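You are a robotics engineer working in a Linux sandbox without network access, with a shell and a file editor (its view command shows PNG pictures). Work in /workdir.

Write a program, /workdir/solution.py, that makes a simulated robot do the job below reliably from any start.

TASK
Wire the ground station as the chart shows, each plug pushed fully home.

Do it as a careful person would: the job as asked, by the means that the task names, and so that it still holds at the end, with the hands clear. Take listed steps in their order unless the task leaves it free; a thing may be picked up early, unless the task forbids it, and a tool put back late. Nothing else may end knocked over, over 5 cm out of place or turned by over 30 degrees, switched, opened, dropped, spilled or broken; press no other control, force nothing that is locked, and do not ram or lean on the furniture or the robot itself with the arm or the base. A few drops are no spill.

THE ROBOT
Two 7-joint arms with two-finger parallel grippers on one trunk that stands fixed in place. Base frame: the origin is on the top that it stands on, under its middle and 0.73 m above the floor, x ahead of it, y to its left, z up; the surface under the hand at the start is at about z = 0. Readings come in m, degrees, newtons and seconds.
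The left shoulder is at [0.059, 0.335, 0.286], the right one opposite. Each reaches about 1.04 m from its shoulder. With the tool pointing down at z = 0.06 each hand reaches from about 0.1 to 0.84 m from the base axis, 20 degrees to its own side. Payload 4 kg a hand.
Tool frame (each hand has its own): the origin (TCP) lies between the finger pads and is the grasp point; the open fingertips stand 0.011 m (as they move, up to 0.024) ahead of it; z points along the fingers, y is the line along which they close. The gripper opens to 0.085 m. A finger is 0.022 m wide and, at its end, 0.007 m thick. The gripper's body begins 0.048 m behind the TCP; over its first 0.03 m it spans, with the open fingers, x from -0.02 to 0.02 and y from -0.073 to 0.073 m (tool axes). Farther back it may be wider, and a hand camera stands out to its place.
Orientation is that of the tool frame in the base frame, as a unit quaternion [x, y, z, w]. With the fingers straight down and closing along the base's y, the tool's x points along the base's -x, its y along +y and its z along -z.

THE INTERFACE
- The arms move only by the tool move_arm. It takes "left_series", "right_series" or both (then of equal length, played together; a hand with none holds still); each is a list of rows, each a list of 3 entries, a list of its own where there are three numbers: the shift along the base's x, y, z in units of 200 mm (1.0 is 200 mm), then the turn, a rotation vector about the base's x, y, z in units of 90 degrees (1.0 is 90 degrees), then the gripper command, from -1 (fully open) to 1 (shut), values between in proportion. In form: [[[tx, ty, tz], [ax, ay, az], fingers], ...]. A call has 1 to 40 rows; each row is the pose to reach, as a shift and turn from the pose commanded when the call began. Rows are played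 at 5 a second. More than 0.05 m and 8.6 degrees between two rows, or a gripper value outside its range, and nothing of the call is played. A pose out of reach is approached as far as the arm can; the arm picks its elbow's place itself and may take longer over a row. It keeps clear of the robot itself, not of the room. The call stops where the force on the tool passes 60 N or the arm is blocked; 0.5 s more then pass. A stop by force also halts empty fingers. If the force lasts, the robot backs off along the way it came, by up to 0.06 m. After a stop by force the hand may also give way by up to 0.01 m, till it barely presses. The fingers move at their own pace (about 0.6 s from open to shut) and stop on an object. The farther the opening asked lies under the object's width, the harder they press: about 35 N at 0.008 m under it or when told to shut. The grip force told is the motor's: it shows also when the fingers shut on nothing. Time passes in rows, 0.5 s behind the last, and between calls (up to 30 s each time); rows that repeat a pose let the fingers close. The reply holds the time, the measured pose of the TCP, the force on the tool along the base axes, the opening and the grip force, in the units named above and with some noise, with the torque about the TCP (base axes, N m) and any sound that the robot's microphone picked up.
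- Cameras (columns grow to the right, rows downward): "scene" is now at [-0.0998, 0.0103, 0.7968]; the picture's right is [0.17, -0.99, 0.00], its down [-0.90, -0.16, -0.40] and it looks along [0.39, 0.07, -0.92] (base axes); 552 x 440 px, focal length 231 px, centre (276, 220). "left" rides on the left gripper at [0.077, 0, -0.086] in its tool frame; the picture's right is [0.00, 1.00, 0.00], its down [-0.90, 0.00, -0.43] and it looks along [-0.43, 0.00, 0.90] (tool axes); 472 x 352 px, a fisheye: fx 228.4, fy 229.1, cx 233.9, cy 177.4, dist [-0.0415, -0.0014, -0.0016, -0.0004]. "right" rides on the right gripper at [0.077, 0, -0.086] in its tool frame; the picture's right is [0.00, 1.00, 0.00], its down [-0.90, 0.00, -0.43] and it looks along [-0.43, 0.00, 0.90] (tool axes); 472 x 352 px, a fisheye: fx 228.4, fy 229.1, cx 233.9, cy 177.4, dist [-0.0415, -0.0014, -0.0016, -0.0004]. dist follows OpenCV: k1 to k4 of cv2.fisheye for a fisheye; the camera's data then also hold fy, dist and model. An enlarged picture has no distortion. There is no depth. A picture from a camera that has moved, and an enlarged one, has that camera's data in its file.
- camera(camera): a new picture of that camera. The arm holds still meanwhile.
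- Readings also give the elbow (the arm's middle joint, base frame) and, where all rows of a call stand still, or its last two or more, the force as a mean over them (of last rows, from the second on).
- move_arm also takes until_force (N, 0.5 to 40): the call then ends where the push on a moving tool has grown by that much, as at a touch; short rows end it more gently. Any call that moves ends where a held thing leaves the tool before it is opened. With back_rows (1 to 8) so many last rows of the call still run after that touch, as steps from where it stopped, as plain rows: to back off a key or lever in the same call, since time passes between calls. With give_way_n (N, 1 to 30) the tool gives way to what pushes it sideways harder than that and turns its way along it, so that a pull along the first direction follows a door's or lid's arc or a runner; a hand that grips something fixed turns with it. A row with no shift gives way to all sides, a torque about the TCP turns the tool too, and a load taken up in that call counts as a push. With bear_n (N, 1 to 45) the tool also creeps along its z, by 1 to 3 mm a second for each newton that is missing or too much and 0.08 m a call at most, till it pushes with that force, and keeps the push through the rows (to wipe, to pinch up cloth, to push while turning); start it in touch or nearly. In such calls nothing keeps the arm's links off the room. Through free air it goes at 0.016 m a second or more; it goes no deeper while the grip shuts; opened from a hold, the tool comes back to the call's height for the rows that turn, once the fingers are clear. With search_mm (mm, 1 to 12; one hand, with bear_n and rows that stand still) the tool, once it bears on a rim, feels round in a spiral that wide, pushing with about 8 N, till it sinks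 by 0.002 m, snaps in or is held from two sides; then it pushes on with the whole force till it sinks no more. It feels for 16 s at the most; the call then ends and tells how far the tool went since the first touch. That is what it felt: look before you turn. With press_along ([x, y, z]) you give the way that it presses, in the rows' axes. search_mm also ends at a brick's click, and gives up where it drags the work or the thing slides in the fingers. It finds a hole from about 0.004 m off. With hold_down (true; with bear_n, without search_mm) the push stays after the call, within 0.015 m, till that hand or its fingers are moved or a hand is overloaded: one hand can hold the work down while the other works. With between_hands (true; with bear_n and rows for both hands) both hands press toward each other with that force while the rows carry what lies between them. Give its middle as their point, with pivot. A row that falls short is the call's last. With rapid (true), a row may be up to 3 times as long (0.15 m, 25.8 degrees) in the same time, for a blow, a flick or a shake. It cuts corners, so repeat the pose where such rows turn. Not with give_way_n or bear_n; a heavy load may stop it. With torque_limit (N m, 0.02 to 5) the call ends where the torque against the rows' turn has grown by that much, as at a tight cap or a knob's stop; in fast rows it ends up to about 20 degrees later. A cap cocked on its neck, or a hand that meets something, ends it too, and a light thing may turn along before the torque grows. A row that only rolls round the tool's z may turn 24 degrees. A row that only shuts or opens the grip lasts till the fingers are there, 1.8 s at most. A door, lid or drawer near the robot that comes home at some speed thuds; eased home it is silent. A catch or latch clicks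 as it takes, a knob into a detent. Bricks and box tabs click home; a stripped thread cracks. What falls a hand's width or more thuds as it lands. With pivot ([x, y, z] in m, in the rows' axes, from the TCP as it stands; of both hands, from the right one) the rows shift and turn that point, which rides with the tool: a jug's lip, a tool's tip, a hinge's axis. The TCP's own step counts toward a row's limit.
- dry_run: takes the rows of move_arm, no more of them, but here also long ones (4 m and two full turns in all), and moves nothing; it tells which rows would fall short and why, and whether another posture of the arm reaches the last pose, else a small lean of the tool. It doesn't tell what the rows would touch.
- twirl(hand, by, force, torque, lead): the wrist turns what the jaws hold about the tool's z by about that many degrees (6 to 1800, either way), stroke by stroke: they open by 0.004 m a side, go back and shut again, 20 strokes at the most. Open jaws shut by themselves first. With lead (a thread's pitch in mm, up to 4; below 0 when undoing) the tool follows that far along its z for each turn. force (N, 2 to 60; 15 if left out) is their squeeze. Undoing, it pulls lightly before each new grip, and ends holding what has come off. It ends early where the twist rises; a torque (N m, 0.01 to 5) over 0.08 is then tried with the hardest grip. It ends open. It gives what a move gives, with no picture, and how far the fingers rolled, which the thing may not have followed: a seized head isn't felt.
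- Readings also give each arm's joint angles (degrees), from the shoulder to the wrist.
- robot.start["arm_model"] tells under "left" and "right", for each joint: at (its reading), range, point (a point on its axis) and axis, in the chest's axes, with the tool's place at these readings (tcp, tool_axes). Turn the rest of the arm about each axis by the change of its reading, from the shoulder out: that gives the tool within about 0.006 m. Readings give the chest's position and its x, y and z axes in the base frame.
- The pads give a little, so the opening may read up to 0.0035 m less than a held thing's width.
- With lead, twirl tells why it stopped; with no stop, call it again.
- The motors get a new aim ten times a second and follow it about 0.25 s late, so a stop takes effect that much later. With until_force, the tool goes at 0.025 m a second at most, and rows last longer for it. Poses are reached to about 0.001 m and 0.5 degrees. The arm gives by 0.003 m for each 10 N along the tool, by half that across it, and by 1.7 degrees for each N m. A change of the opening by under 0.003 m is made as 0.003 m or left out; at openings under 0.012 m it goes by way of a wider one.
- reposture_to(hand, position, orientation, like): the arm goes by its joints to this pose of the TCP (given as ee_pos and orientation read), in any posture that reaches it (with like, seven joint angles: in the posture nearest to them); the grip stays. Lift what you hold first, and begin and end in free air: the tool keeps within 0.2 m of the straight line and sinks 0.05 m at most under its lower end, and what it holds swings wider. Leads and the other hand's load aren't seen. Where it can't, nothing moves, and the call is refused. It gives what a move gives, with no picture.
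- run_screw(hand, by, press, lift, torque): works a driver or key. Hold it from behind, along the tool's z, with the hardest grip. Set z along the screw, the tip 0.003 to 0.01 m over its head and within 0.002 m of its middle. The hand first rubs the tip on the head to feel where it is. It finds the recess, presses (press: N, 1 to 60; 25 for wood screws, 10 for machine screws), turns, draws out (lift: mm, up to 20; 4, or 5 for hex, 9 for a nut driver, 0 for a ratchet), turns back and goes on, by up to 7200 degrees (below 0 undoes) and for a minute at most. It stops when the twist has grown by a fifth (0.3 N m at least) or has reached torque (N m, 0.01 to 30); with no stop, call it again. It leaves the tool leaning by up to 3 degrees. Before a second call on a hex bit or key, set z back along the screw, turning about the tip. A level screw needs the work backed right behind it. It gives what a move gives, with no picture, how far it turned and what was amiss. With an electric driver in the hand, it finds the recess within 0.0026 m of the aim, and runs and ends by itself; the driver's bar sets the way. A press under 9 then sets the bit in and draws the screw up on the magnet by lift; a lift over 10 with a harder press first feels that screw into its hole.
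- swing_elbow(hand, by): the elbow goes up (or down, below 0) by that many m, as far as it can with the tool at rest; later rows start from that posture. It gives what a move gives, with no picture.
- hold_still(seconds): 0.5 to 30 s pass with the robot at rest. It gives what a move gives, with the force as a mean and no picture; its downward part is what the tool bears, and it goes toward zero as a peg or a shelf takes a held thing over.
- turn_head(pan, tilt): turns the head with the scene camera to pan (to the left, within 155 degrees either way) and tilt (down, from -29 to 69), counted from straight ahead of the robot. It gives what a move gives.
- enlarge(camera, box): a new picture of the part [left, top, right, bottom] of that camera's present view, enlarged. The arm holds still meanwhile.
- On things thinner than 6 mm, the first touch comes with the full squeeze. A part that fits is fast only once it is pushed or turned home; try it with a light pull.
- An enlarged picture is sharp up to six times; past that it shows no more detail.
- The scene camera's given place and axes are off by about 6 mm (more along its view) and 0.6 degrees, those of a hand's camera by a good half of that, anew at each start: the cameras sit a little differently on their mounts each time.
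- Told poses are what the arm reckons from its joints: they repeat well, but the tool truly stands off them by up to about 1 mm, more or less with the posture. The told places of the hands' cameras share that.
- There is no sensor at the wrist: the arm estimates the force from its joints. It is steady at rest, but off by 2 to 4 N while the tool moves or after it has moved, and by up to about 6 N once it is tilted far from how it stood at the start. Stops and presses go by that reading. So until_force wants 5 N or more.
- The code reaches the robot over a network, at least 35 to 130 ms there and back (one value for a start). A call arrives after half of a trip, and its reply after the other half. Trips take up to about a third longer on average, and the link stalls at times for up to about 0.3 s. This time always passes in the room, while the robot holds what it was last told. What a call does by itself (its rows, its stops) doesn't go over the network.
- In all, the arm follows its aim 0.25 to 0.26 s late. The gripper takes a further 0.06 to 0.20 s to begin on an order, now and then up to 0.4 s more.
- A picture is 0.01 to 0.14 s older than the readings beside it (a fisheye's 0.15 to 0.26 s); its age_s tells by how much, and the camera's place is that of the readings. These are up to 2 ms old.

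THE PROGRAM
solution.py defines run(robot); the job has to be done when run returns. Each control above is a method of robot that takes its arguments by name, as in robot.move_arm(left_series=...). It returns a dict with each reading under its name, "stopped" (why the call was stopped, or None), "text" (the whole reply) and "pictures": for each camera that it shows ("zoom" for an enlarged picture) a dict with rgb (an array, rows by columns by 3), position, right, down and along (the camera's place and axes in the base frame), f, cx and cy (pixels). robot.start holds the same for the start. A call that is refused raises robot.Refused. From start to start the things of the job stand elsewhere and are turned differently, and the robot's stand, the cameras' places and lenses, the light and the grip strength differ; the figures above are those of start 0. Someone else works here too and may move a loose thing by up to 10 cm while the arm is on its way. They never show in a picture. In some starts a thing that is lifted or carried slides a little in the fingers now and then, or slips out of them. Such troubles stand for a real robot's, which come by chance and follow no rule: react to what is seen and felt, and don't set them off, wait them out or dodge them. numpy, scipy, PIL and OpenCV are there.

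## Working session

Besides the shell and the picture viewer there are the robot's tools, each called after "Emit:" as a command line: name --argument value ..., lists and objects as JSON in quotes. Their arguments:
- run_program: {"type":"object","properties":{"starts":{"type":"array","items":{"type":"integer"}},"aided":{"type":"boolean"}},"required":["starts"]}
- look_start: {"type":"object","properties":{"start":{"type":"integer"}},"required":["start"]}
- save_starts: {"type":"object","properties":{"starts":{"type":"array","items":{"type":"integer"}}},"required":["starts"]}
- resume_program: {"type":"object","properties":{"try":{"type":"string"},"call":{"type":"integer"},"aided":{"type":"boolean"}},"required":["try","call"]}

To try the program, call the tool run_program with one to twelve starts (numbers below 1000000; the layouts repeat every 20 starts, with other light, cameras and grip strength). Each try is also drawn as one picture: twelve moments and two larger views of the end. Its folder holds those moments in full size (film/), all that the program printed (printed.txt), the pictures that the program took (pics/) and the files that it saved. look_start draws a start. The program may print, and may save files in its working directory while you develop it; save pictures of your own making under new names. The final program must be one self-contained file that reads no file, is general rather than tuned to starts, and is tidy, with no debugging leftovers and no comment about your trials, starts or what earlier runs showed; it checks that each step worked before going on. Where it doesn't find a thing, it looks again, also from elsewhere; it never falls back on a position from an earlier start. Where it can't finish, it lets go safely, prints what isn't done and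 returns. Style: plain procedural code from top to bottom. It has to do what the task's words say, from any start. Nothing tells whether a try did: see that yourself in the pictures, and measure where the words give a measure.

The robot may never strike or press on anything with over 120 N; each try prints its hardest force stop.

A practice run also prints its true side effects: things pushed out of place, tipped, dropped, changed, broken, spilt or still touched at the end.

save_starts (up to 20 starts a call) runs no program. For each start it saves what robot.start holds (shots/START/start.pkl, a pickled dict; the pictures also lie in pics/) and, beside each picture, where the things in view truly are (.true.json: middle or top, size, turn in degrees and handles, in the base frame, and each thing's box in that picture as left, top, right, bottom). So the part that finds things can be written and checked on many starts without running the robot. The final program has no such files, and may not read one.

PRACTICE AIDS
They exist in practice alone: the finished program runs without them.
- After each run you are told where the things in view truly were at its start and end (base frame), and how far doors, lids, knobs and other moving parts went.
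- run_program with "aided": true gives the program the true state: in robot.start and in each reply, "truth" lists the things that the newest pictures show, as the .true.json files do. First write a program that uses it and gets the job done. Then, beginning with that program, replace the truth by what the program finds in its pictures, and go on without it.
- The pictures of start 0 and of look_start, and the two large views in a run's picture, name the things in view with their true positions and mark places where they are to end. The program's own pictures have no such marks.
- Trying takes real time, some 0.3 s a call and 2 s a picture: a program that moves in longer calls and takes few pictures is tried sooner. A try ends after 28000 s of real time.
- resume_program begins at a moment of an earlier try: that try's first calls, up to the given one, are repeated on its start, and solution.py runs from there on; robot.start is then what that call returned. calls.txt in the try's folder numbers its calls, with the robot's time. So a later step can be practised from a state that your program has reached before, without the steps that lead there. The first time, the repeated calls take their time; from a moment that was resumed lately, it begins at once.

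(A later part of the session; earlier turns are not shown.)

```bash
cd /workdir && cat dev/p7_plan.py
```

```text
# ---------------------------------------------------------------- choosing how to take hold
# Obstacles are rows of x, y, z and radius. A grasp holds the plug's body or, if it names a run, its cord.

def balls(points, radius):
    points = np.reshape(points, (-1, 3))
    return np.column_stack([points, np.full(len(points), radius)])


def plug_balls(plug):
    axis = heading_vector(plug['heading'])
    return np.vstack([balls(plug['centre'] + np.outer(along, axis), radius) for along, radius in (
        (np.linspace(-0.007, 0.007, 4), BODY_SIDE), ([-0.015, -0.02], 0.004), ([0.016, 0.02, 0.024], 0.002))])


def fixed_obstacles(bot, sockets):
    """The station, plugs in the given sockets and bulky things on the table."""
    station = bot['station']
    v = np.arange(-STATION_HALF, STATION_HALF, 0.005)
    rows = [(-0.003, 0.003), (0, 0.025), (0, 0.05), (0, STATION_TOP), (0.015, STATION_TOP)]
    points = [to_base(station, u, v, z) for u, z in rows + [(0.03, z) for z in (0.08, 0.1, 0.12, 0.15)]]
    points += [to_base(station, np.arange(0, 0.1, 0.005), end, z) for end in v[[0, -1]] for z in (0.02, STATION_TOP)]
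    plugs = [balls(to_base(station, np.arange(-0.04, 0, 0.006), SOCKET_V[socket], SOCKET_Z), BODY_SIDE) for socket in sockets]
    return np.vstack([balls(np.vstack(points + [bot['bulky'] + 0.03 * UP]), 0.003)] + plugs)


def lead_obstacles(bot, lead, plug):
    """All plugs and cords but this plug and its own stretch of cord. A cord that lies on the plug is raised."""
    found = []
    for other in bot['leads']:
        path = ndimage.zoom(other['path'] if other is not lead else path_from(lead, plug)[30:], (2, 1), order=1) - 0.001 * UP
        along, across, _ = Rotation.from_euler('z', -plug['heading']).apply(path - plug['centre']).T
        crossing = path[(np.abs(along + 0.003) < 0.018) & (np.abs(across) < 0.004)]
        if len(crossing) and view_values(bot['view'], bot['view']['maps'][other['ends'][0]['colour']], crossing).max() > 0.5:
            path[:, 2] = np.maximum(path[:, 2], 0.014 - 0.2 * np.hypot(along, across))
        found += [balls(path, 0.002)] + [plug_balls(end) for end in other['ends'] if end is not plug]
    return np.vstack(found)


def clearance(pose, opening, obstacles):
    """How far the gripper at that pose stays from the obstacles."""
    x, y, z = turn_of(pose).inv().apply(obstacles[:, :3] - pose[:3]).T
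    above_tip = FINGERTIP - z
    heights = [0.0, 0.008, 0.016, 0.038, 0.051, 0.072, 0.095]
    wide = np.interp(above_tip, heights, np.r_[opening / 2 + np.array([0.007, 0.007, 0.013, 0.016, 0.032]), 0.058, 0.066])
    ahead = np.interp(above_tip, heights, [0.011, 0.011, 0.014, 0.014, 0.02, 0.022, 0.055])
    behind = np.interp(above_tip, heights, [0.011, 0.011, 0.014, 0.014, 0.02, 0.04, 0.1])
    gaps = np.max([np.abs(y) - wide, x - behind, -x - ahead, -above_tip], 0)
    return np.min(gaps - obstacles[:, 3])


def grasp_pose(grasp):
    """The fingertips' middle comes over the grasp's point at the grasp's height."""
    pose = make_pose(grasp['point'] * [1, 1, 0] + grasp['tips'] * UP, grasp['heading'], grasp['lean'])
    return drawn_back(pose, FINGERTIP - 0.0013 * bool(np.any(grasp['lean'])))


def body_grasp(plug, tips=0.0018, opening=NARROW_OPENING, cost=0.0):
    return {'point': plug['centre'] - GRASP_BACK * heading_vector(plug['heading']), 'heading': plug['heading'],
            'tips': plug['centre'][2] - BODY_SIDE + tips, 'lean': np.zeros(3), 'opening': opening, 'run': None, 'cost': cost}


def upright_grasps(plug):
    """The grasps from which a plug can go straight into a socket."""
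    grasps = [body_grasp(plug), body_grasp(plug, 0.0045, cost=0.1), body_grasp(plug, 0.0045, 0.017, 0.3)]
    return grasps if plug['score'] else []


def cord_grasps(bot, lead, plug):
    """The grasps on the stretch of a plug's cord that is seen to lie on the table."""
    path, grasps = path_from(lead, plug), []
    tint = view_values(bot['view'], bot['view']['maps'][plug['colour']], path)
    for k in range(3, min(len(path) - 8, 46), 2):
        if tint[k] > 0.5 and path[k, 2] < 0.006:
            grasps.append({'point': path[k], 'heading': np.arctan2(*(path[k - 1] - path[k + 1])[1::-1]), 'tips': 0.0008,
                           'lean': np.zeros(3), 'opening': 0.014, 'run': 0.006 * k, 'cost': 0.5 + 0.04 * k})
    return grasps


def shifting_grasps(bot, lead, plug):
    """The grasps by which a plug can be moved on the table: also leaning away from the station, or by its cord."""
    upright = upright_grasps(plug) + cord_grasps(bot, lead, plug)
    grasps, side = list(upright), heading_vector(bot['station']['yaw'] + np.pi / 2)
    for grasp, lean in itertools.product(upright[:1] + upright[2:6], np.radians([7, 13, 19, 25, 30])):
        across = abs(np.sin(grasp['heading'] - bot['station']['yaw']))
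        rise = np.sin(lean) * (across * (grasp['opening'] / 2 + 0.005) + (1 - across) * FINGER_SIDE)
        if grasp['run'] is None or lean < 0.25:
            grasps.append(dict(grasp, lean=-lean * side, tips=max(grasp['tips'], 0.001 + rise), cost=grasp['cost'] + 0.2 + 1.2 * lean))
    return grasps + [dict(grasp, heading=grasp['heading'] + np.pi, cost=grasp['cost'] + 0.3) for grasp in grasps]


def rated_grasps(bot, lead, plug, grasps):
    """The grasps that leave room for the gripper, for either hand, each with its cost, the best first."""
    fixed, loose = fixed_obstacles(bot, filled_sockets(bot) - {plug['socket']}), lead_obstacles(bot, lead, plug)
    rated = []
    for grasp in grasps:
        pose = grasp_pose(grasp)
        room = clearance(pose, grasp['opening'], loose)
        if plug['socket'] is not None or (clearance(pose, grasp['opening'], fixed) > 0 and room > -0.002):
            for hand in bot['stations']:
                failed = sum(hand == earlier['hand'] and np.linalg.norm(grasp_pose(earlier) - pose) < 0.012 for earlier in bot['failed'])
                cost = grasp['cost'] + 1.5 * ramp(-room, -0.0004, 0.002) + strain(bot, hand, pose) + 0.8 * failed
                if strain(bot, hand, pose) < 1.1:
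                    rated.append(dict(grasp, hand=hand, cost=cost))
    return sorted(rated, key=lambda grasp: grasp['cost'])


def hold_of(pose, plug):
    """How a plug sits in fingers that shut at this pose: its middle in the tool frame, and how its pin points up."""
    return {'centre': turn_of(pose).inv().apply(plug['centre'] - pose[:3]) * [1, 0, 1], 'pitch': 0.0}


def held_point(hold, along, above=0.0):
    """A point of the held plug in the tool frame."""
    cos, sin = np.cos(hold['pitch']), np.sin(hold['pitch'])
    return hold['centre'] - np.stack([along * cos - above * sin, 0 * cos, along * sin + above * cos], -1)


def socket_pose(bot, hand, socket, gap, hold):
    """The pose that brings the held plug's pin in line with the socket and its body to that gap before it."""
    station, pin = bot['stations'][hand], PIN_LENGTHS[SOCKET_COLOURS[socket]]
    pose = make_pose(np.zeros(3), station['yaw'], np.clip(hold['pitch'], -0.2, 0.08) * heading_vector(station['yaw'] + np.pi / 2))
    return shifted(pose, to_base(station, pin - gap, SOCKET_V[socket], SOCKET_Z) - turn_of(pose).apply(held_point(hold, BODY_END + pin)))


# ---------------------------------------------------------------- choosing the next step
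# A step takes a plug by a grasp and either puts it into a socket or sets it down at a pose.

def cheapest_first(steps):
    return sorted(steps, key=lambda step: step['cost'])


def seat_pose(bot, socket):
    return grasp_pose(body_grasp(seated_plug(bot['station'], socket)))


def socket_cost(bot, hand, socket):
    return strain(bot, hand, seat_pose(bot, socket)) + 0.4 * bot['missed'].count((hand, socket))


def plugging_steps(bot, lead, plug, socket):
    steps = []
    for grasp in rated_grasps(bot, lead, plug, upright_grasps(plug)):
        hand, poses = grasp['hand'], (grasp_pose(grasp), seat_pose(bot, socket))
        before, after = (twist_of(bot, hand, pose) + SIDES[hand] * from_shoulder(hand, pose)[1] for pose in poses)
        if strain(bot, hand, poses[1]) < 1.1:
            steps.append({'lead': lead, 'plug': plug, 'grasp': grasp, 'socket': socket,
                          'cost': grasp['cost'] + socket_cost(bot, hand, socket) + 0.8 * ramp(abs(after - before), 2.8, 4.2)})
    return cheapest_first(steps)


def pushing_cost(bot, lead, plug, place):
    """How much bringing a plug to that place may push its lead's other end out past the station's ends."""
    other = other_end(lead, plug)
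    away = other['centre'] - plug['centre']
    push = np.clip(0.4 * (np.linalg.norm(away) - np.linalg.norm(other['centre'] - place)), 0, 0.05) * (other['socket'] is None)
    before, after = (abs(to_station(bot['station'], other['centre'] + shift * unit(away))[1] + 0.02) for shift in (0, push))
    return 3 * (ramp(after, 0.3, 0.39) - ramp(before, 0.3, 0.39))


def resting_places(bot, lead, plug, hands):
    """Shifts and turns that would bring a plug to where those hands can take it from straight above, the best first."""
    station, other = bot['station'], other_end(lead, plug)
    fixed, loose = fixed_obstacles(bot, range(len(SOCKET_V))), lead_obstacles(bot, lead, plug)
    places = []
    for du, dv, turn in itertools.product(np.arange(-0.16, 0.161, 0.02), np.arange(-0.16, 0.161, 0.02), (0, -0.7, 0.7)):
        u, v = to_station(station, plug['centre']) + [du, dv]
        centre = to_base(station, u, v, BODY_SIDE)
        taut = ramp(np.linalg.norm(centre - other['centre']), 0.41, 0.47)
        if 0.03 < np.hypot(du, dv) < 0.17 and -0.3 < u < -0.05 and abs(v + 0.015) < 0.335 and (taut < 0.2 or other['socket'] is None):
            pose = grasp_pose(body_grasp({'centre': centre, 'heading': plug['heading'] + turn}))
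            cost = (2 * ramp(-clearance(pose, NARROW_OPENING, fixed), -0.015, 0.005)
                    + ramp(-clearance(pose, NARROW_OPENING, loose), -0.015, 0.0) + min(strain(bot, hand, pose) for hand in hands)
                    + 0.5 * taut + ramp(abs(v + 0.015), 0.28, 0.335) + pushing_cost(bot, lead, plug, centre))
            places.append({'shift': centre - plug['centre'], 'turn': turn, 'cost': cost + 5 * np.hypot(du, dv) + 0.5 * abs(turn)})
    return cheapest_first(places)


def shifting_steps(bot, lead, plug, socket=None):
    """Ways to bring a plug to a place from where it can go into the socket, or into any."""
    hands = [hand for hand in bot['stations'] if socket is None or strain(bot, hand, seat_pose(bot, socket)) < 0.8]
    grasps = shifting_grasps(bot, lead, plug) if plug['socket'] is None else upright_grasps(plug)
    places, fixed = resting_places(bot, lead, plug, hands or bot['stations']), fixed_obstacles(bot, range(len(SOCKET_V)))
    steps = []
    for grasp in rated_grasps(bot, lead, plug, grasps)[:16]:
        far_back = grasp['run'] is not None and grasp['run'] > 0.045
        for place in places:
            shift, turn = place['shift'], place['turn']
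            if (turn and (far_back or np.any(grasp['lean']))) or (far_back and unit(shift) @ unit(grasp['point'] - plug['centre']) < 0.6):
                continue
            target = grasp_pose(dict(grasp, point=grasp['point'] + shift, heading=grasp['heading'] + turn, tips=grasp['tips'] + shift[2]))
            if strain(bot, grasp['hand'], target) < 0.8 and clearance(target, grasp['opening'], fixed) > 0:
                steps.append({'lead': lead, 'plug': plug, 'grasp': grasp, 'socket': None, 'target': target,
                              'cost': grasp['cost'] + place['cost']})
                break
    return cheapest_first(steps)


def loop_of(station, pair):
    """About where a lead will lie once it joins the two sockets."""
    left, right = SOCKET_V[list(pair)]
    angle = np.linspace(0, np.pi, 40)
    depth = np.interp(abs(left - right), [0.06, 0.17, 0.33], [0.17, 0.15, 0.09])
    return to_base(station, -0.036 - depth * np.sin(angle) ** 0.7, (left + right) / 2 + (left - right) / 2 * np.cos(angle))


def opening_steps(bot, lead, pair):
    """The steps that begin a loose lead, dearer if it lies behind others or its loop would cover other plugs."""
    station = bot['station']
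    ends = sorted(lead['ends'], key=lambda end: -to_station(station, end['centre'])[1])
    others = [end['centre'] for other in bot['leads'] if other is not lead for end in other['ends'] if end['socket'] is None]
    nearness = np.array([np.linalg.norm(loop_of(station, pair)[:, :2] - centre[:2], axis=1).min() for centre in others])
    options = [plugging_steps(bot, lead, end, socket) for end, socket in zip(ends, pair)]
    cost = (0.5 * np.sum(1 - ramp(nearness, 0.02, 0.06)) - 8 * to_station(station, lead['path'])[:, 0].mean()
            + sum(0.5 * (not steps) + 1.5 * np.linalg.norm(end['centre'] - socket_place(station, socket))
                  for steps, end, socket in zip(options, ends, pair)))
    return [dict(step, cost=step['cost'] + cost + pushing_cost(bot, lead, step['plug'], socket_place(station, step['socket'])))
            for steps in options for step in steps]


def is_cramped(bot, plug):
    """Whether the station, with its sockets filled, would leave no room to take the plug from straight above."""
    return clearance(grasp_pose(body_grasp(plug)), NARROW_OPENING, fixed_obstacles(bot, range(len(SOCKET_V)))) < 0


def stray_plugs(bot, partners):
    """The seated plugs that have to come out again, because their lead can't end where the chart wants it."""
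    strays = []
    for lead in bot['leads']:
        sockets = sockets_of(lead)
        for plug in lead['ends']:
            wanted = partners.get(plug['socket'])
            if wanted is not None and wanted not in sockets and (len(sockets) == 2 or wanted in filled_sockets(bot)):
                strays.append({'lead': lead, 'plug': plug, 'cost': -2 * len(sockets) - (wanted in filled_sockets(bot))})
    return cheapest_first(strays)


def possible_steps(bot):
    """The steps worth taking, the most pressing first."""
    partners = {a: b for pair in bot['pairs'] for a, b in (pair, pair[::-1])}
    for stray in stray_plugs(bot, partners):
        yield from shifting_steps(bot, stray['lead'], stray['plug'])
    for lead in bot['leads']:
        for plug in lead['ends']:
            if plug['socket'] is not None and plug['socket'] not in bot['home']:
                yield from plugging_steps(bot, lead, plug, plug['socket'])
    for lead in bot['leads']:
        sockets = sockets_of(lead)
        if len(sockets) == 1 and partners[sockets[0]] not in filled_sockets(bot):
            plug = next(end for end in lead['ends'] if end['socket'] is None)
            steps = plugging_steps(bot, lead, plug, partners[sockets[0]])
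            yield from (step for step in steps if step['grasp']['cost'] < 1.1 + 0.3 * bot['idle'])
            yield from shifting_steps(bot, lead, plug, partners[sockets[0]])
            yield from steps
    loose = [lead for lead in bot['leads'] if not sockets_of(lead)]
    free = [pair for pair in bot['pairs'] if not filled_sockets(bot) & set(pair)]
    steps = cheapest_first(step for lead in loose for pair in free if SOCKET_COLOURS[pair[0]] == lead['ends'][0]['colour']
                           for step in opening_steps(bot, lead, pair))
    cramped = [(lead, plug) for lead in loose for plug in lead['ends'] if bot['idle'] < 8 and plug['score'] and is_cramped(bot, plug)]
    if len(cramped) == 1:
        yield from (step for step in steps if step['plug'] is cramped[0][1] and step['grasp']['cost'] < 1.1)
    for lead, plug in sorted(cramped, key=lambda item: -to_station(bot['station'], item[1]['centre'])[0]):
        yield from shifting_steps(bot, lead, plug)
    yield from (step for step in steps if step['grasp']['cost'] < 1.6 + 0.3 * bot['idle'])
    yield from cheapest_first(step for lead in loose for plug in lead['ends'] for step in shifting_steps(bot, lead, plug))
    yield from steps


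def step_poses(bot, step):
    """The poses of a step from the hand's present place to the end."""
    pose = grasp_pose(step['grasp'])
    way = way_over(present_pose(bot, step['grasp']['hand']), drawn_back(pose, HOVER)) + [pose, drawn_back(pose, 0.02)]
    if step['socket'] is None:
        return way + [step['target']]
    before, home = (socket_pose(bot, step['grasp']['hand'], step['socket'], gap, hold_of(pose, step['plug'])) for gap in (LOOK_GAP, -0.02))
    return way + way_over(pose, before, CARRY_HEIGHT) + [home]


def next_step(bot):
    """The most pressing step that the arm can reach through, or None."""
    refused = []
    for step in possible_steps(bot):
        hand, poses = step['grasp']['hand'], step_poses(bot, step)
        ends = np.r_[SIDES[hand], poses[3][:4], poses[-1][:4]]
        if not any(np.linalg.norm(ends - other) < 0.01 for other in refused):
            if in_reach(bot, hand, poses):
                return step
            refused.append(ends)
    return None
```

```bash
cd /workdir && cat dev/p8_act.py dev/p9_main.py
```

```text
# ---------------------------------------------------------------- taking, shifting and plugging in

def sight_plug(bot, hand, plug):
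    """The plug as the hand camera finds it near its expected place, or None."""
    view = close_view(bot, hand, plug['centre'], plug['heading'], 0.045)
    seen = fit_plug(view, plug['colour'], plug['centre'], plug['heading'] + np.radians(np.arange(-12, 13, 4)), 0.01)
    seen = fit_plug(view, plug['colour'], seen['centre'], seen['heading'] + np.radians(np.arange(-3, 3.1, 1)), 0.002)
    return seen if seen['score'] > 0.45 else None


def sight_grasp(bot, step):
    """Corrects the step's grasp by the hand camera. Tells whether the lead still lies there."""
    grasp, plug = step['grasp'], step['plug']
    if grasp['run'] is None:
        seen = sight_plug(bot, grasp['hand'], plug)
        if seen is not None:
            grasp.update(point=body_grasp(seen)['point'], heading=grasp['heading'] + wrap(seen['heading'] - plug['heading']))
            plug.update(centre=seen['centre'], heading=seen['heading'])
        return seen is not None
    view = close_view(bot, grasp['hand'], grasp['point'], grasp['heading'], 0.045)
    middles = grasp['point'] + np.outer(np.arange(-0.005, 0.0051, 0.0005), heading_vector(grasp['heading'] + np.pi / 2))
    points = middles[:, None] + np.outer(np.linspace(-0.008, 0.008, 9), heading_vector(grasp['heading']))
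    tint = ndimage.gaussian_filter1d(view_values(view, view['maps'][plug['colour']], points).mean(1), 2)
    grasp['point'] = middles[tint.argmax()]
    return tint.max() > 0.5


def sight_hold(bot, hand, colour, hold):
    """How the plug now sits in the fingers, by where its cord, boot and body end in the picture, or None."""
    now, step = present_pose(bot, hand), 0.0002
    turn, pivot = turn_of(now), held_point(hold, -GRASP_BACK)
    picture = hand_picture(bot, hand, now[:3] + turn.apply(pivot), 0.032)
    eye = turn.inv().apply(picture['position'] - now[:3])
    x, y = np.meshgrid(np.arange(-0.05, 0.04, step), np.linspace(-0.001, 0.001, 5))
    rgb = resample([picture], now[:3] + np.stack([x, y, 0 * x + pivot[2]], -1) @ turn.as_matrix().T)[0]
    changes = -ndimage.gaussian_filter1d(colour_maps(rgb)[colour].mean(0), 2.5, order=1)
    slide, pitch = (grid.ravel() for grid in np.meshgrid(np.arange(-0.008, 0.008, 0.0001), np.radians(np.arange(-30, 30.1, 0.5))))
    holds = {'centre': pivot + np.outer(slide, [1, 0, 0]), 'pitch': pitch}
    scores = 0
    for along, above, change in PLUG_EDGES:
        rays = held_point(holds, along + GRASP_BACK, above) - eye
        scores = scores + change * np.interp(eye[0] + rays[:, 0] * (pivot[2] - eye[2]) / rays[:, 2], x[0], changes)
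    best = scores.argmax()
    if scores[best] < 0.2:
        return None
    return {'centre': held_point(holds, GRASP_BACK)[best], 'pitch': pitch[best], 'slide': slide[best]}


def holds_body(bot, hand):
    return 0.0095 < bot['readings'][hand + '_gripper_width'] < 0.0145


def let_go(bot, hand, opening=NARROW_OPENING):
    """Opens the fingers and draws them off what they held."""
    set_fingers(bot, hand, opening)
    return arrive(bot, hand, [drawn_back(present_pose(bot, hand), HOVER)], 0.02, 0.004)


def take(bot, step):
    """Comes over the grasp, looks again, goes down and shuts. Tells whether the fingers hold what they should."""
    grasp, hand = step['grasp'], step['grasp']['hand']
    aim_fingers(bot, hand, grasp['opening'])
    if not arrive(bot, hand, way_over(present_pose(bot, hand), drawn_back(grasp_pose(grasp), HOVER))) or not sight_grasp(bot, step):
        return False
    pose = grasp_pose(grasp)
    if not arrive(bot, hand, [drawn_back(pose, 0.016)], 0.02, 0.0018):
        return False
    move(bot, hand, [pose], 0.004, until_force=8)
    if present_pose(bot, hand)[2] < pose[2] + 0.003:
        width = set_fingers(bot, hand, 0.0)
        if holds_body(bot, hand) if grasp['run'] is None else width < 0.006:
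            return True
    let_go(bot, hand, grasp['opening'])
    return False


def put_down(bot, hand, way, target, opening):
    """Carries what is held along the way to just over the target, lowers it to the table and lets go."""
    carried = arrive(bot, hand, way + [drawn_back(target, 0.018)], 0.02, 0.004)
    if carried:
        move(bot, hand, [drawn_back(target, 0.002)], 0.004, until_force=8)
    elif bot['readings'][hand + '_gripper_width'] > 0.002:
        move(bot, hand, [at_height(present_pose(bot, hand), target[2] + 0.002)], 0.005, until_force=8)
    let_go(bot, hand, opening + 0.004)
    return carried


def draw_out(bot, hand, socket, hold):
    return arrive(bot, hand, [socket_pose(bot, hand, socket, LOOK_GAP, hold)], 0.005, 0.004)


def shift(bot, step):
    """Brings what is held to the step's target: low over the table, or out of its socket and over the other leads."""
    hand, target, plug = step['grasp']['hand'], step['target'], step['plug']
    if plug['socket'] is None:
        way = [drawn_back(present_pose(bot, hand), 0.018)]
    elif draw_out(bot, hand, plug['socket'], hold_of(present_pose(bot, hand), plug)):
        way = way_over(present_pose(bot, hand), target, CARRY_HEIGHT)[:2]
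    else:
        let_go(bot, hand)
        return False
    return put_down(bot, hand, way, target, step['grasp']['opening'])


def lay_aside(bot, step, hold):
    """Lays the held plug on a free place near the hand, to be taken anew."""
    hand = step['grasp']['hand']
    now = present_pose(bot, hand)
    step['plug'].update(centre=now[:3] + turn_of(now).apply(hold['centre']), heading=now[3], socket=None)
    best = next(iter(resting_places(bot, step['lead'], step['plug'], [hand])), None)
    if best is None:
        best = {'shift': (BODY_SIDE - step['plug']['centre'][2]) * UP - 0.05 * heading_vector(bot['station']['yaw']), 'turn': 0.0}
    step['plug'].update(centre=step['plug']['centre'] + best['shift'], heading=now[3] + best['turn'])
    target = make_pose(now[:3] + best['shift'], now[3] + best['turn'], now[4:])
    put_down(bot, hand, way_over(now, target, CARRY_HEIGHT)[:2], target, NARROW_OPENING)


def push_home(bot, hand, socket, hold, search):
    """Pushes the held plug in, with search after feeling for the hole. Tells whether it went all the way."""
    ahead, seat = heading_vector(bot['stations'][hand]['yaw']), socket_pose(bot, hand, socket, 0.0, hold)
    replies = [move(bot, hand, [shifted(seat, 0.02 * ahead)], 0.003, until_force=7 if search else 20)]
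    if search:
        still = [[[0, 0, 0], [0, 0, 0], bot['fingers'][hand]]] * 3
        replies.append(play(bot, hand, still, bear_n=20, search_mm=5, press_along=ahead.tolist()))
    if search or (not snapped(replies) and (seat - present_pose(bot, hand))[:3] @ ahead < 0.008):
        replies.append(move(bot, hand, [shifted(present_pose(bot, hand), 0.028 * ahead)], 0.003, until_force=10 if snapped(replies) else 30))
    return snapped(replies) or (seat - present_pose(bot, hand))[:3] @ ahead < 0.002


def snapped(replies):
    return any('snap' in str(reply.get('heard')) for reply in replies)


def bring_in(bot, step, hold):
    """Carries the held plug to the step's socket and pushes it in, unless it has come to sit askew in the fingers."""
    hand, socket, colour = step['grasp']['hand'], step['socket'], step['plug']['colour']
    if not arrive(bot, hand, way_over(present_pose(bot, hand), socket_pose(bot, hand, socket, LOOK_GAP, hold), CARRY_HEIGHT), 0.03, 0.004):
        return False
    leeway = 1 + 0.5 * bot['missed'].count((hand, socket))
    for search in (False, True):
        seen = sight_hold(bot, hand, colour, hold) if holds_body(bot, hand) else None
        if seen is None or abs(seen['pitch']) > 0.14 * leeway or abs(seen['slide']) > 0.003 * leeway:
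            return False
        if not arrive(bot, hand, [socket_pose(bot, hand, socket, PIN_LENGTHS[colour] + 0.005, seen)], 0.01):
            return False
        if push_home(bot, hand, socket, seen, search):
            return True
        draw_out(bot, hand, socket, seen)
    return False


def check_seat(bot, hand, socket):
    """Looks with a hand that hovers over a socket whether its plug is fully home, and notes it."""
    station = bot['stations'][hand]
    seen = sight_plug(bot, hand, seated_plug(station, socket))
    bot['home'].discard(socket)
    if seen is not None and to_station(station, seen['centre'])[0] > -BODY_END - 0.0022:
        bot['home'].add(socket)


def plug_in(bot, step):
    """Puts the held plug into the step's socket or, failing that, on the table. Tells whether it is home."""
    hand, socket, plug = step['grasp']['hand'], step['socket'], step['plug']
    hold = hold_of(present_pose(bot, hand), plug)
    if plug['socket'] == socket:
        push_home(bot, hand, socket, hold, False)
    if plug['socket'] == socket or bring_in(bot, step, hold):
        plug.update(seated_plug(bot['station'], socket))
        let_go(bot, hand)
        check_seat(bot, hand, socket)
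    elif holds_body(bot, hand):
        lay_aside(bot, step, hold)
    else:
        let_go(bot, hand)
    if socket not in bot['home']:
        bot['missed'].append((hand, socket))
    return socket in bot['home']


# ---------------------------------------------------------------- the job

def get_ready(bot):
    """Finds the station, reads the chart and sets the cameras right. Gives what is amiss, or None."""
    bot['station'] = locate_station(bot)
    if bot['station'] is None:
        return 'The station was not found.'
    for hand in HANDS:
        choose_wrist(bot, hand)
        park(bot, hand)
    bot['pairs'] = look_at_chart(bot)
    if bot['pairs'] is None:
        return 'The chart could not be read.'
    face_leads(bot)
    for hand in HANDS:
        station = measure_station(bot, hand) if correct_hand_camera(bot, hand) else None
        if station is not None:
            bot['stations'][hand] = station
    if not bot['stations']:
        return 'Neither hand camera found the sockets.'
    station = next(iter(bot['stations'].values()))
    correct_head_camera(bot, station)
    bot['station'] = station
    return None


def missing_pairs(bot):
    wired = [sockets_of(lead) for lead in bot['leads']]
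    return [pair for pair in bot['pairs'] if pair not in wired or not set(pair) <= bot['home']]


def check_all_seats(bot):
    """Goes along the sockets once more, in case a plug has been drawn out by later work."""
    for socket in range(len(SOCKET_V)):
        pose = drawn_back(seat_pose(bot, socket), HOVER)
        for hand in sorted(bot['stations'], key=lambda hand: strain(bot, hand, pose)):
            park(bot, other_hand(hand))
            way = way_over(present_pose(bot, hand), pose, pose[2])
            if in_reach(bot, hand, way) and arrive(bot, hand, way):
                check_seat(bot, hand, socket)
                break


def wire_up(bot):
    """Looks and takes one step at a time, until all is wired or nothing helps any more."""
    for _ in range(70):
        look_at_leads(bot)
        if not missing_pairs(bot):
            check_all_seats(bot)
        if not missing_pairs(bot) or bot['idle'] > 16:
            return
        step = next_step(bot)
        bot['idle'] += 1
        if step is None:
            face_leads(bot, 15 * (-1) ** bot['idle'])
        elif not take(bot, step):
            bot['failed'].append(step['grasp'])
        elif step['socket'] is None:
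            shift(bot, step)
        elif plug_in(bot, step):
            bot['idle'] = 0


def run(robot):
    bot = {'robot': robot, 'readings': dict(robot.start), 'fingers': dict.fromkeys(HANDS, -1.0),
           'flipped': {hand: robot.start[hand + '_joint angles'][5] < 0 for hand in HANDS},
           'errors': {camera: np.zeros(6) for camera in HANDS + ('scene',)},
           'stations': {}, 'leads': [], 'home': set(), 'failed': [], 'missed': [], 'idle': 0}
    amiss = get_ready(bot)
    if amiss:
        print(amiss, 'Nothing is wired.')
        return
    wire_up(bot)
    for hand in HANDS:
        park(bot, hand)
    for a, b in missing_pairs(bot):
        print(f'Not done: the {COLOUR_NAMES[SOCKET_COLOURS[a]]} lead between sockets {a + 1} and {b + 1} from the left.')
    if not missing_pairs(bot):
        print('All leads are wired as the chart shows, and every plug is home.')
```

```bash
cd /workdir && cat dev/build.py dev/hooks.py dev/devtools.py dev/devextra.py dev/lg.sh dev/looks.py dev/t5.py; ls runs; ls dev
```

```text
"""build.py [dev]: joins the parts into dev/core.py; 'dev' or 'final' also writes solution.py"""
import glob, sys
text = ''.join(open(f).read() for f in sorted(glob.glob('/workdir/dev/p[0-9]_*.py')))
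open('/workdir/dev/core.py', 'w').write(text)
if 'final' in sys.argv: open('/workdir/solution.py', 'w').write(text)
if 'dev' in sys.argv: open('/workdir/solution.py', 'w').write(text + '\n\n' + open('/workdir/dev/hooks.py').read())
import sys; sys.path.insert(0, '/workdir/dev')
import devtools
devtools.install(globals())
"""Development hooks: logs robot calls and the main functions, keeps pictures."""
import sys, time, pickle, traceback, numpy as np, cv2, os
np.set_printoptions(precision=4, suppress=True, linewidth=200)
S = {'n': 0, 'depth': 0, 'truth': None, 'call': 0, 't': 0, 'pics': []}
def log(*a): print('%4d %6.1f ' % (S['call'], S['t']) + '  ' * S['depth'] + ' '.join(str(x) for x in a), file=S['f'], flush=True)
def brief(x):
    if isinstance(x, dict):
        if 'robot' in x: return 'bot'
        if 'rgb' in x: return 'img'
        return '{' + ' '.join('%s=%s' % (k, brief(v)) for k, v in x.items() if k not in ('path', 'points', 'seen', 'partner', 'view', 'plugs')) + '}'
    if isinstance(x, (list, tuple)): return '[' + ' '.join(brief(v) for v in x[:8]) + ']'
    if isinstance(x, np.ndarray): return str(x).replace('  ', ' ') if x.size < 10 else 'arr'
    if isinstance(x, float): return '%.4g' % x
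    return str(x)
def dump(name, obj): pickle.dump(obj, open('%03d_%s.pkl' % (S['call'], name), 'wb'))
class Spy:
    def __init__(s, robot): s._r = robot; s.start = robot.start; s.Refused = robot.Refused; S['truth'] = robot.start.get('truth')
    def __getattr__(s, name):
        def call(**kw):
            t = time.time(); S['call'] += 1
            r = getattr(s._r, name)(**kw); t = time.time() - t
            S['t'] = r.get('time_s', S['t'])
            if r.get('truth') and name in ('enlarge', 'camera'): S['truth'] = r['truth']
            if name in ('move_arm', 'reposture_to', 'swing_elbow'):
                h = kw.get('hand') or ('left' if 'left_series' in kw else 'right')
                o = {k: v for k, v in kw.items() if k in ('until_force', 'bear_n', 'search_mm')}
                went = [v for k, v in r.items() if 'first touch' in k]
                log('>', h[0], len(kw.get(h + '_series', [])), o or '', r[h + '_ee_pos'], 'F', r[h + '_contact_force'], 'w', r[h + '_gripper_width'], 'J', [int(j) for j in r[h + '_joint angles']], 'E', [round(e, 2) for e in r[h + '_elbow']], r.get('heard') or '', went or '', (r['stopped'] or '')[:110], '%.1fs' % t)
            elif name == 'dry_run' and 'short' in r['text']: log('>', 'dry', r['text'][:150])
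            return r
        return call
def install(g):
    import importlib, devextra
    def wrap(name):
        f = g[name]
        def w(*a, **k):
            log(name, brief([x for x in a if not isinstance(x, dict)])); S['depth'] += 1
            try: r = f(*a, **k)
            finally: S['depth'] -= 1
            if r is not None: log('=', brief(r))
            return r
        g[name] = w
    devextra.patch(g, S, log, dump)
    for n in devextra.LOGGED:
        if n in g: wrap(n)
    run = g['run']
    def dev_run(robot):
        S['f'] = open('log.txt', 'w'); t = time.time()
        try: run(Spy(robot))
        except Exception: traceback.print_exc(file=S['f']); traceback.print_exc(limit=-2)
        log('real time %.0f' % (time.time() - t))
    g['run'] = dev_run
import numpy as np, cv2, time
LOGGED = 'locate_station choose_wrist look_at_chart measure_station correct_hand_camera take shift plug_in push_home lay_aside plugs_from_above check_all_seats'.split()
def patch(g, S, log, dump):
    def truth_plugs():
        out = []
        for t in S['truth'] or []:
            if 'plug' in t['name']: out.append((t['name'][0], np.array(t['centre']), t.get('tilt')))
        return out
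    def near(p):
        T = truth_plugs()
        return min(T, key=lambda t: np.linalg.norm(t[1] - p)) if T else None
    def tag(bot, p):
        uv = g['to_station'](bot['station'], p['centre'])
        return ('S%d(%.1f,%.2f)' % (p['socket'], -1000 * (uv[0] + 0.013), p['score']) if p['socket'] is not None else
                '(%d,%d,%d;%.2f)' % (*(uv * 1000), np.degrees(g['wrap'](p['heading'] - bot['station']['yaw'])), p['score']))
    look = g['look_at_leads']
    def look_at_leads(bot, *a):
        t = time.time(); look(bot, *a); v = bot['view']
        im = np.clip(v['rgb'] * 110 / np.median(v['rgb'][..., 1]), 0, 255).astype(np.uint8)[..., ::-1].copy()
        px = lambda q: np.round(g['view_place'](v, q)[..., ::-1]).astype(np.int32)
        for k, lead in enumerate(bot['leads']):
            c = [(255, 255, 255), (255, 255, 0), (255, 0, 255), (0, 0, 0), (255, 120, 0), (0, 255, 0), (0, 255, 0)][k % 7]
            for q in px(lead['path']): cv2.circle(im, tuple(q), 1, c, -1)
            for p in lead['ends']: cv2.arrowedLine(im, tuple(px(p['centre'])), tuple(px(p['centre'] + 0.03 * g['heading_vector'](p['heading']))), c)
        cv2.putText(im, str(S['call']), (5, 25), 0, 0.8, (255, 255, 255), 2)
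        cv2.imwrite('%03d_look.png' % S['call'], im)
        dump('look', {'pictures': S['last'], 'station': bot['station'], 'stations': bot['stations'], 'truth': S['truth'], 'leads': bot['leads'], 'flipped': bot['flipped'], 'home': set(bot['home'])})
        log('LOOK', ' | '.join('RY'[l['ends'][0]['colour']] + ' ' + ' '.join(tag(bot, p) for p in l['ends']) for l in bot['leads']), '%.0fs' % (time.time() - t))
    g['look_at_leads'] = look_at_leads
    hp = g['head_pictures']
    def head_pictures(*a): S['last'] = hp(*a); return S['last']
    g['head_pictures'] = head_pictures
    ns = g['next_step']
    def next_step(bot):
        t = time.time(); s = ns(bot)
        if s:
            G = s['grasp']
            log('STEP', 'RY'[s['plug']['colour']], tag(bot, s['plug']), G['hand'], 'tips %.1f open %.0f lean %.0f run %s' % (G['tips'] * 1000, G['opening'] * 1000, np.degrees(np.linalg.norm(G['lean'])), G['run']),
                'to', s['socket'] if s['socket'] is not None else (g['to_station'](bot['station'], s['target'][:3]) * 1000).round(), 'cost %.2f %.1fs' % (s['cost'], time.time() - t))
        else: log('STEP none')
        return s
    g['next_step'] = next_step
    hpic = g['hand_picture']
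    def hand_picture(bot, hand, point, radius):
        p = hpic(bot, hand, point, radius); now = g['present_pose'](bot, hand); t = near(point)
        dump('hand', {'picture': p, 'pose': now, 'point': point, 'radius': radius, 'truth': t, 'w': bot['readings'][hand + '_gripper_width'], 'station': bot['stations'].get(hand)})
        if t and np.linalg.norm(t[1] - point) < 0.03: log('true', t[1], t[2], 'in tool', (g['turn_of'](now).inv().apply(t[1] - now[:3]) * 1000).round(1))
        return p
    g['hand_picture'] = hand_picture
    sh = g['sight_hold']
    def sight_hold(bot, hand, colour, hold):
        r = sh(bot, hand, colour, hold)
        log('HOLD', 'prior', (hold['centre'] * 1000).round(1), r and ((r['centre'] * 1000).round(1), 'pitch %.1f slide %.1f' % (np.degrees(r['pitch']), r['slide'] * 1000)))
        return r
    g['sight_hold'] = sight_hold
    sp = g['sight_plug']
    def sight_plug(bot, hand, plug):
        r = sp(bot, hand, plug); st = bot['stations'][hand]
        log('SIGHT', hand[0], 'S%s' % plug['socket'] if plug['socket'] is not None else '', r and 'd %s turn %.0f score %.2f' % (((g['to_station'](st, r['centre']) - g['to_station'](st, plug['centre'])) * 1000).round(1), np.degrees(g['wrap'](r['heading'] - plug['heading'])), r['score']))
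        return r
    g['sight_plug'] = sight_plug
    fs = g['fit_station']
    def fit_station(points, sockets):
        r = fs(points, sockets)
        if len(points) < 5: log('rings', list(map(int, sockets)), ((g['to_station'](r, np.array(points)) - np.c_[0 * np.array(sockets), g['SOCKET_V'][sockets]]) * 1000).round(1).tolist())
        return r
    g['fit_station'] = fit_station
#!/bin/bash
# lg.sh run from to
awk -v a=$2 -v b=$3 '$1>=a && $1<=b' /workdir/runs/$1*/log.txt | sed -E 's/ E \[[^]]*\]//; s/stopped in row ([0-9]+).*: the force on the tool changed.*/FORCE r\1/; s/  +/ /g' | cut -c1-${4:-210}
"""looks.py run call call ...: sheet of the look pictures of a run (all if no calls are named)"""
import sys, glob, cv2, numpy as np
num = lambda f: int(f.rsplit('/', 1)[1].split('_')[0])
fs = sorted(glob.glob(f'/workdir/runs/{sys.argv[1]}*/*look.png'), key=lambda f: (f.rsplit('/', 1)[0], num(f)))
if len(sys.argv) > 2: fs = [min(fs, key=lambda f: abs(num(f) - int(c))) for c in sys.argv[2:]]
n = 3 if len(fs) > 8 else 2 if len(fs) > 1 else 1
k = {3: 0.7, 2: 1.0, 1: 2.0}[n]
ims = []
for f in fs:
    im = cv2.imread(f); im = cv2.resize(im[60:440, 50:880], None, fx=k, fy=k, interpolation=cv2.INTER_AREA if k < 1 else cv2.INTER_CUBIC)
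    cv2.putText(im, f.split('/')[-2][4:] + ':' + str(num(f)), (5, im.shape[0] - 8), 0, 0.6, (255, 255, 255), 2); ims.append(im)
while len(ims) % n: ims.append(0 * ims[0])
cv2.imwrite('/workdir/tmp/a.png', np.vstack([np.hstack(ims[i:i + n]) for i in range(0, len(ims), n)]))
"""trace costs of all complete pairings per look"""
import sys, glob, pickle; sys.path.insert(0,'/workdir/dev')
from core import *
import t1
def report(name, pics, st):
    view = top_view(pics, to_base(st, 0.1, 0.44, 0.004), st['yaw'], (520, 940), 0.001)
    plugs = seated_plugs(view, st); plugs += further_plugs(view, st, plugs, 0.45)
    out = name
    for c in (0, 1):
        P = [p for p in plugs if p['colour'] == c]
        T = [follow_cord(view, p, P) for p in P]
        L = {}
        for i, j in itertools.combinations(range(len(P)), 2):
            b = sorted((T[i][0][j][0], T[j][0][i][0])); L[i, j] = min(np.mean(b), b[0] + 4)
        nm = lambda k: 'S%d' % P[k]['socket'] if P[k]['socket'] is not None else chr(97 + k)
        if len(P) % 2: out += ' | odd %s' % np.round([p['score'] for p in P], 2); continue
        R = sorted(pairings(list(range(len(P)))), key=lambda g: sum(L[p] for p in g))[:2]
        out += ' | ' + ' >> '.join(' '.join('%s%s:%.0f' % (nm(i), nm(j), min(L[i, j], 99)) for i, j in g) for g in R)
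    print(out, flush=True)
if sys.argv[1] == 'survey':
    for s in range(20):
        pics = t1.load(s, 'table'); report(str(s), pics, find_station(pics))
else:
    for f in sorted(glob.glob('/workdir/runs/%s*/*look.pkl' % sys.argv[1]))[:int(sys.argv[2])]:
        d = pickle.load(open(f, 'rb')); report(f[-12:-9], d['pictures'], d['station'])
002_start1
003_start0
004_start0
005_start0
006_start0
007_start0
007_start1
007_start2
007_start3
007_start4
007_start5
007_start6
007_start7
007_start8
007_start9
008_start10
008_start11
008_start12
008_start13
008_start14
008_start15
008_start16
008_start17
008_start18
008_start19
009_start0
009_start3
010_start16
011_start0
011_start3
012_start21
012_start25
013_start0
014_start0
015_start2
015_start3
__pycache__
build.py
core.py
devextra.py
devtools.py
hooks.py
lg.sh
lib.py
looks.py
p1_basic.py
p2_chart.py
p3_leads.py
p4_motion.py
p5_cameras.py
p6_survey.py
p7_plan.py
p8_act.py
p9_main.py
sheet.py
t1.py
t2.py
t3.py
t4.py
t5.py
v1_dev.py
```

```bash
cd /workdir && grep -E "LOOK|STEP" runs/015_start2/log.txt | sed -E 's/  +/ /g' | cut -c1-260 | head -50; python dev/looks.py 015_start2 $(ls runs/015_start2/*look.png | sed -E 's/.*\/([0-9]+)_look.png/\1/' | sort -n | head -15)
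```

```text
 42 50.8 LOOK R (-130,167,85;0.83) (-163,-272,-96;0.80) | R (-213,77,102;0.81) (-114,-350,-77;0.74) | R (-25,86,85;0.81) (-47,-351,-92;0.74) | Y (-33,-170,-86;0.75) (-117,258,104;0.78) | Y (-136,-109,-98;0.75) (-26,304,87;0.77) 7s
 43 50.8 STEP R (-25,86,85;0.81) left tips 7.5 open 21 lean 25 run None to [-176. 61.] cost 2.06 3.9s
 56 79.9 LOOK R (-130,167,85;0.83) (-163,-272,-96;0.80) | R (-213,77,102;0.82) (-114,-350,-77;0.74) | R (-45,-341,-90;0.76) (-167,73,100;0.81) | Y (-116,258,104;0.77) (-56,-160,-60;0.72) | Y (-136,-109,-96;0.75) (-26,304,87;0.77) 12s
 59 79.9 STEP Y (-26,304,87;0.77) right tips 7.5 open 21 lean 25 run None to [-156. 218.] cost 3.03 6.0s
 69 107.5 LOOK R (-130,167,85;0.83) (-163,-272,-96;0.79) | R (-213,77,102;0.81) (-114,-350,-77;0.74) | R (-167,73,100;0.81) (-45,-341,-90;0.76) | Y (-116,258,104;0.77) (-56,-161,-60;0.71) | Y (-18,306,83;0.75) (-136,-109,-96;0.76) 13s
 72 107.5 STEP R (-45,-341,-90;0.76) right tips 1.8 open 21 lean 0 run None to [ -85. -295.] cost 0.70 6.0s
 84 138.9 LOOK R (-130,167,85;0.83) (-163,-272,-96;0.80) | R (-213,77,102;0.82) (-114,-350,-77;0.74) | R (-84,-300,-97;0.77) (-182,99,125;0.82) | Y (-116,258,104;0.77) (-56,-161,-64;0.72) | Y (-136,-109,-96;0.75) (-18,306,83;0.75) 10s
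 87 138.9 STEP Y (-56,-161,-64;0.72) right tips 0.8 open 14 lean 0 run 0.054 to [-128. -64.] cost 1.67 4.6s
 99 164.8 LOOK R (-130,167,85;0.83) (-163,-272,-96;0.79) | R (-213,77,102;0.81) (-114,-350,-77;0.74) | R (-181,104,134;0.81) (-84,-300,-97;0.77) | Y (-115,264,119;0.77) (-99,-128,-56;0.71) | Y (-140,-114,-94;0.74) (-18,303,76;0.75) 11s
 102 164.8 STEP Y (-18,303,76;0.75) right tips 8.7 open 21 lean 30 run None to [-171. 217.] cost 3.09 5.3s
 114 197.0 LOOK R (-213,77,102;0.81) (-114,-350,-77;0.74) | R (-184,105,130;0.81) (-84,-300,-97;0.78) | R (-130,166,85;0.78) (-163,-272,-98;0.80) | Y (-144,-125,-101;0.76) (-161,228,87;0.78) | Y (-115,265,123;0.76) (-100,-144,-69;0.72) 11s
 115 197.0 STEP R (-84,-300,-97;0.78) right tips 1.8 open 21 lean 0 run None to 9 cost 1.82 3.2s
 130 226.3 LOOK R S9(-1.0,0.66) (-182,94,91;0.82) | R (-213,77,102;0.82) (-114,-350,-77;0.74) | R (-163,-272,-96;0.79) (-130,166,85;0.77) | Y (-146,-129,-114;0.76) (-164,229,91;0.78) | Y (-115,267,115;0.77) (-99,-157,-81;0.75) 12s
 132 226.3 STEP R (-182,94,91;0.82) right tips 1.8 open 21 lean 0 run None to 5 cost 1.06 5.9s
 147 260.4 LOOK R S9(-1.0,0.65) S5(-1.9,0.65) | R (-214,77,104;0.81) (-114,-350,-77;0.74) | R (-130,166,85;0.77) (-163,-272,-96;0.80) | Y (-146,-129,-114;0.77) (-164,229,91;0.77) | Y (-115,267,115;0.77) (-99,-157,-81;0.74) 10s
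 148 260.4 STEP Y (-115,267,115;0.77) left tips 1.8 open 21 lean 0 run None to 4 cost 1.82 3.5s
 164 294.2 LOOK R S9(-1.0,0.65) S5(-1.9,0.65) | R (-213,77,102;0.81) (-114,-350,-77;0.74) | R (-163,-272,-96;0.79) (-130,167,85;0.74) | Y S4(1.0,0.51) (-104,-197,-79;0.76) | Y (-165,231,93;0.78) (-146,-129,-116;0.76) 12s
 165 294.2 STEP Y (-104,-197,-79;0.76) right tips 1.8 open 21 lean 0 run None to 8 cost 0.00 3.9s
 186 334.3 LOOK R S9(-1.0,0.65) S5(-1.9,0.65) | R (-213,77,102;0.81) (-114,-350,-77;0.74) | R (-163,-272,-98;0.80) (-130,167,85;0.73) | Y S4(1.0,0.54) S8(-1.0,0.63) | Y (-137,-145,-144;0.75) (-166,232,100;0.77) 9s
 187 334.3 STEP Y (-137,-145,-144;0.75) right tips 1.8 open 21 lean 0 run None to 2 cost 2.02 3.5s
 209 387.7 LOOK R S9(-1.0,0.64) S5(-1.0,0.63) | R (-213,77,102;0.81) (-114,-350,-77;0.74) | R (-163,-272,-96;0.79) (-130,167,89;0.72) | Y S8(1.9,0.63) S2(1.9,0.58) | Y S4(1.0,0.56) (83,-207,7;0.00) 24s
 210 387.7 STEP Y S8(1.9,0.63) right tips 37.8 open 21 lean 0 run None to [ -81. -160.] cost 0.39 0.3s
 224 411.7 LOOK R S9(-1.0,0.64) S5(-1.0,0.63) | R (-213,77,102;0.81) (-114,-350,-77;0.74) | R (-163,-272,-96;0.80) (-130,167,89;0.72) | Y (-76,-157,-11;0.70) (-164,226,104;0.78) | Y S2(1.9,0.57) (-37,-160,-9;0.00) | Y S4(1.0,0.56) (25,-176,-7;0.00) 9s
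 225 411.7 STEP R (-163,-272,-96;0.80) right tips 1.8 open 21 lean 0 run None to 6 cost 2.63 3.2s
 241 442.3 LOOK R S9(-1.0,0.65) S5(-1.0,0.64) | R S6(-1.9,0.64) (-124,162,66;0.75) | R (-213,77,102;0.81) (-114,-350,-77;0.74) | Y (-164,225,100;0.76) (-75,-158,-15;0.67) | Y S2(1.9,0.56) (-34,-166,-4;0.00) | Y S4(1.0,0.56) (26,-176,-7;0.00) 11s
 242 442.3 STEP R (-124,162,66;0.75) left tips 0.8 open 14 lean 0 run 0.042 to [-129. 154.] cost 1.00 3.1s
 255 469.0 LOOK R S9(-1.0,0.65) S5(-1.0,0.63) | R S6(-1.9,0.63) (-100,201,57;0.77) | R (-213,77,102;0.81) (-114,-350,-77;0.74) | Y (-142,229,113;0.78) (-76,-157,-26;0.68) | Y S2(1.9,0.56) (-31,-170,-12;0.00) | Y S4(1.0,0.56) (55,-125,23;0.00) 11s
 256 469.0 STEP R (-100,201,57;0.77) left tips 1.8 open 21 lean 0 run None to 0 cost 0.00 3.4s
 272 500.4 LOOK R S0(-1.0,0.64) S6(-1.0,0.63) | R S9(-1.0,0.64) S5(-1.0,0.63) | R (-114,-350,-77;0.74) (-213,77,100;0.81) | Y (-165,218,123;0.78) (-100,-133,-86;0.74) | Y S2(1.9,0.57) (-76,-234,-46;0.00) | Y S4(1.0,0.55) (-12,-271,-25;0.00) 11s
 274 500.4 STEP R (-114,-350,-77;0.74) right tips 1.8 open 21 lean 0 run None to 7 cost 2.53 3.9s
 290 530.4 LOOK R S0(-1.0,0.64) S6(-1.0,0.63) | R S9(-1.0,0.64) S5(-1.0,0.63) | R S7(-1.0,0.65) (-214,102,63;0.82) | Y (-165,218,123;0.78) (-100,-133,-86;0.64) | Y S2(1.9,0.57) (-73,-236,-44;0.00) | Y S4(1.0,0.55) (-12,-272,-25;0.00) 9s
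 292 530.4 STEP R (-214,102,63;0.82) right tips 1.8 open 21 lean 0 run None to 3 cost 0.09 4.0s
 307 561.8 LOOK R S0(1.9,0.64) S6(-1.0,0.63) | R S7(-1.0,0.65) S3(1.0,0.55) | R S9(-1.0,0.64) S5(-1.0,0.63) | Y (-100,-135,-86;0.71) (-165,218,123;0.78) | Y S2(1.9,0.57) (-77,-231,-45;0.00) | Y S4(1.0,0.55) (-15,-272,-26;0.00) 8s
 308 561.8 STEP Y (-165,218,123;0.78) left tips 1.8 open 21 lean 0 run None to [-162. 173.] cost 0.26 3.1s
 321 587.9 LOOK R S0(1.9,0.63) S6(-1.0,0.63) | R S7(-1.0,0.65) S3(1.0,0.54) | R S9(-1.0,0.63) S5(-1.0,0.63) | Y (-163,181,140;0.77) (-100,-135,-86;0.72) | Y S2(1.9,0.57) (-74,-237,-48;0.00) | Y S4(1.0,0.56) (-14,-271,-26;0.00) 8s
 322 587.9 STEP Y (-163,181,140;0.77) left tips 1.8 open 21 lean 0 run None to [-158. 218.] cost 0.20 3.4s
 335 613.7 LOOK R S0(1.9,0.64) S6(-1.0,0.63) | R S7(-1.0,0.66) S3(1.0,0.54) | R S9(-1.0,0.63) S5(-1.0,0.63) | Y (-163,220,123;0.77) (-100,-135,-86;0.72) | Y S2(1.9,0.57) (-75,-233,-47;0.00) | Y S4(1.0,0.55) (-12,-272,-25;0.00) 10s
 336 613.7 STEP Y (-163,220,123;0.77) left tips 1.8 open 21 lean 0 run None to [-160. 175.] cost 0.24 3.7s
 349 640.0 LOOK R S6(-1.0,0.63) S0(1.9,0.64) | R S7(-1.0,0.65) S3(1.0,0.53) | R S9(-1.0,0.63) S5(-1.0,0.63) | Y (-162,186,140;0.77) (-100,-135,-86;0.72) | Y S2(1.9,0.57) (-78,-230,-49;0.00) | Y S4(1.0,0.55) (-15,-271,-25;0.00) 10s
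 350 640.0 STEP Y (-162,186,140;0.77) left tips 1.8 open 21 lean 0 run None to [-157. 143.] cost 0.20 3.2s
 363 665.6 LOOK R S6(-1.0,0.63) S0(-1.0,0.65) | R S7(-1.0,0.65) S3(1.0,0.54) | R S9(1.0,0.63) S5(-1.0,0.63) | Y (-159,148,155;0.77) (-101,-135,-90;0.73) | Y S2(1.9,0.57) (-79,-232,-52;0.00) | Y S4(1.0,0.55) (-22,-270,-33;0.00) 9s
 364 665.6 STEP Y (-159,148,155;0.77) left tips 1.8 open 21 lean 0 run None to [-154. 186.] cost 0.20 3.7s
 377 691.1 LOOK R S6(-1.0,0.62) S0(-1.0,0.65) | R S7(-1.0,0.65) S3(1.0,0.53) | R S9(-1.0,0.63) S5(-1.0,0.63) | Y (-155,190,151;0.78) (-101,-135,-90;0.73) | Y S2(1.9,0.58) (-78,-231,-49;0.00) | Y S4(1.0,0.55) (-23,-268,-28;0.00) 12s
 378 691.1 STEP Y (-155,190,151;0.78) left tips 1.8 open 21 lean 0 run None to [-150. 228.] cost 0.20 4.7s
 391 717.9 LOOK R S6(-1.0,0.62) S0(-1.0,0.64) | R S7(-1.0,0.65) S3(1.0,0.54) | R S9(-1.0,0.64) S5(-1.0,0.62) | Y (-101,-135,-90;0.73) (-152,229,125;0.77) | Y S2(1.9,0.57) (-73,-236,-49;0.00) | Y S4(1.0,0.56) (-31,-267,-34;0.00) 10s
 392 717.9 STEP Y (-152,229,125;0.77) left tips 1.8 open 21 lean 0 run None to [-149. 185.] cost 0.20 4.2s
 405 745.1 LOOK R S6(-1.0,0.62) S0(-1.0,0.65) | R S7(-1.0,0.66) S3(1.0,0.55) | R S9(1.9,0.64) S5(-1.0,0.62) | Y (-101,-135,-90;0.73) (-148,191,140;0.78) | Y S2(1.9,0.57) (-84,-229,-46;0.00) | Y S4(1.0,0.55) (-38,-264,-34;0.00) 10s
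 406 745.1 STEP Y (-148,191,140;0.78) left tips 1.8 open 21 lean 0 run None to [-143. 228.] cost 0.20 3.9s
 419 771.4 LOOK R S6(-1.0,0.63) S0(-1.0,0.66) | R S7(-1.0,0.66) S3(1.0,0.54) | R S9(-1.0,0.64) S5(-1.0,0.62) | Y (-145,229,127;0.75) (-101,-135,-90;0.72) | Y S2(1.9,0.57) (-86,-229,-51;0.00) | Y S4(1.0,0.55) (-33,-265,-32;0.00) 10s
 420 771.4 STEP Y (-145,229,127;0.75) left tips 1.8 open 21 lean 0 run None to [-141. 185.] cost 0.20 3.7s
```

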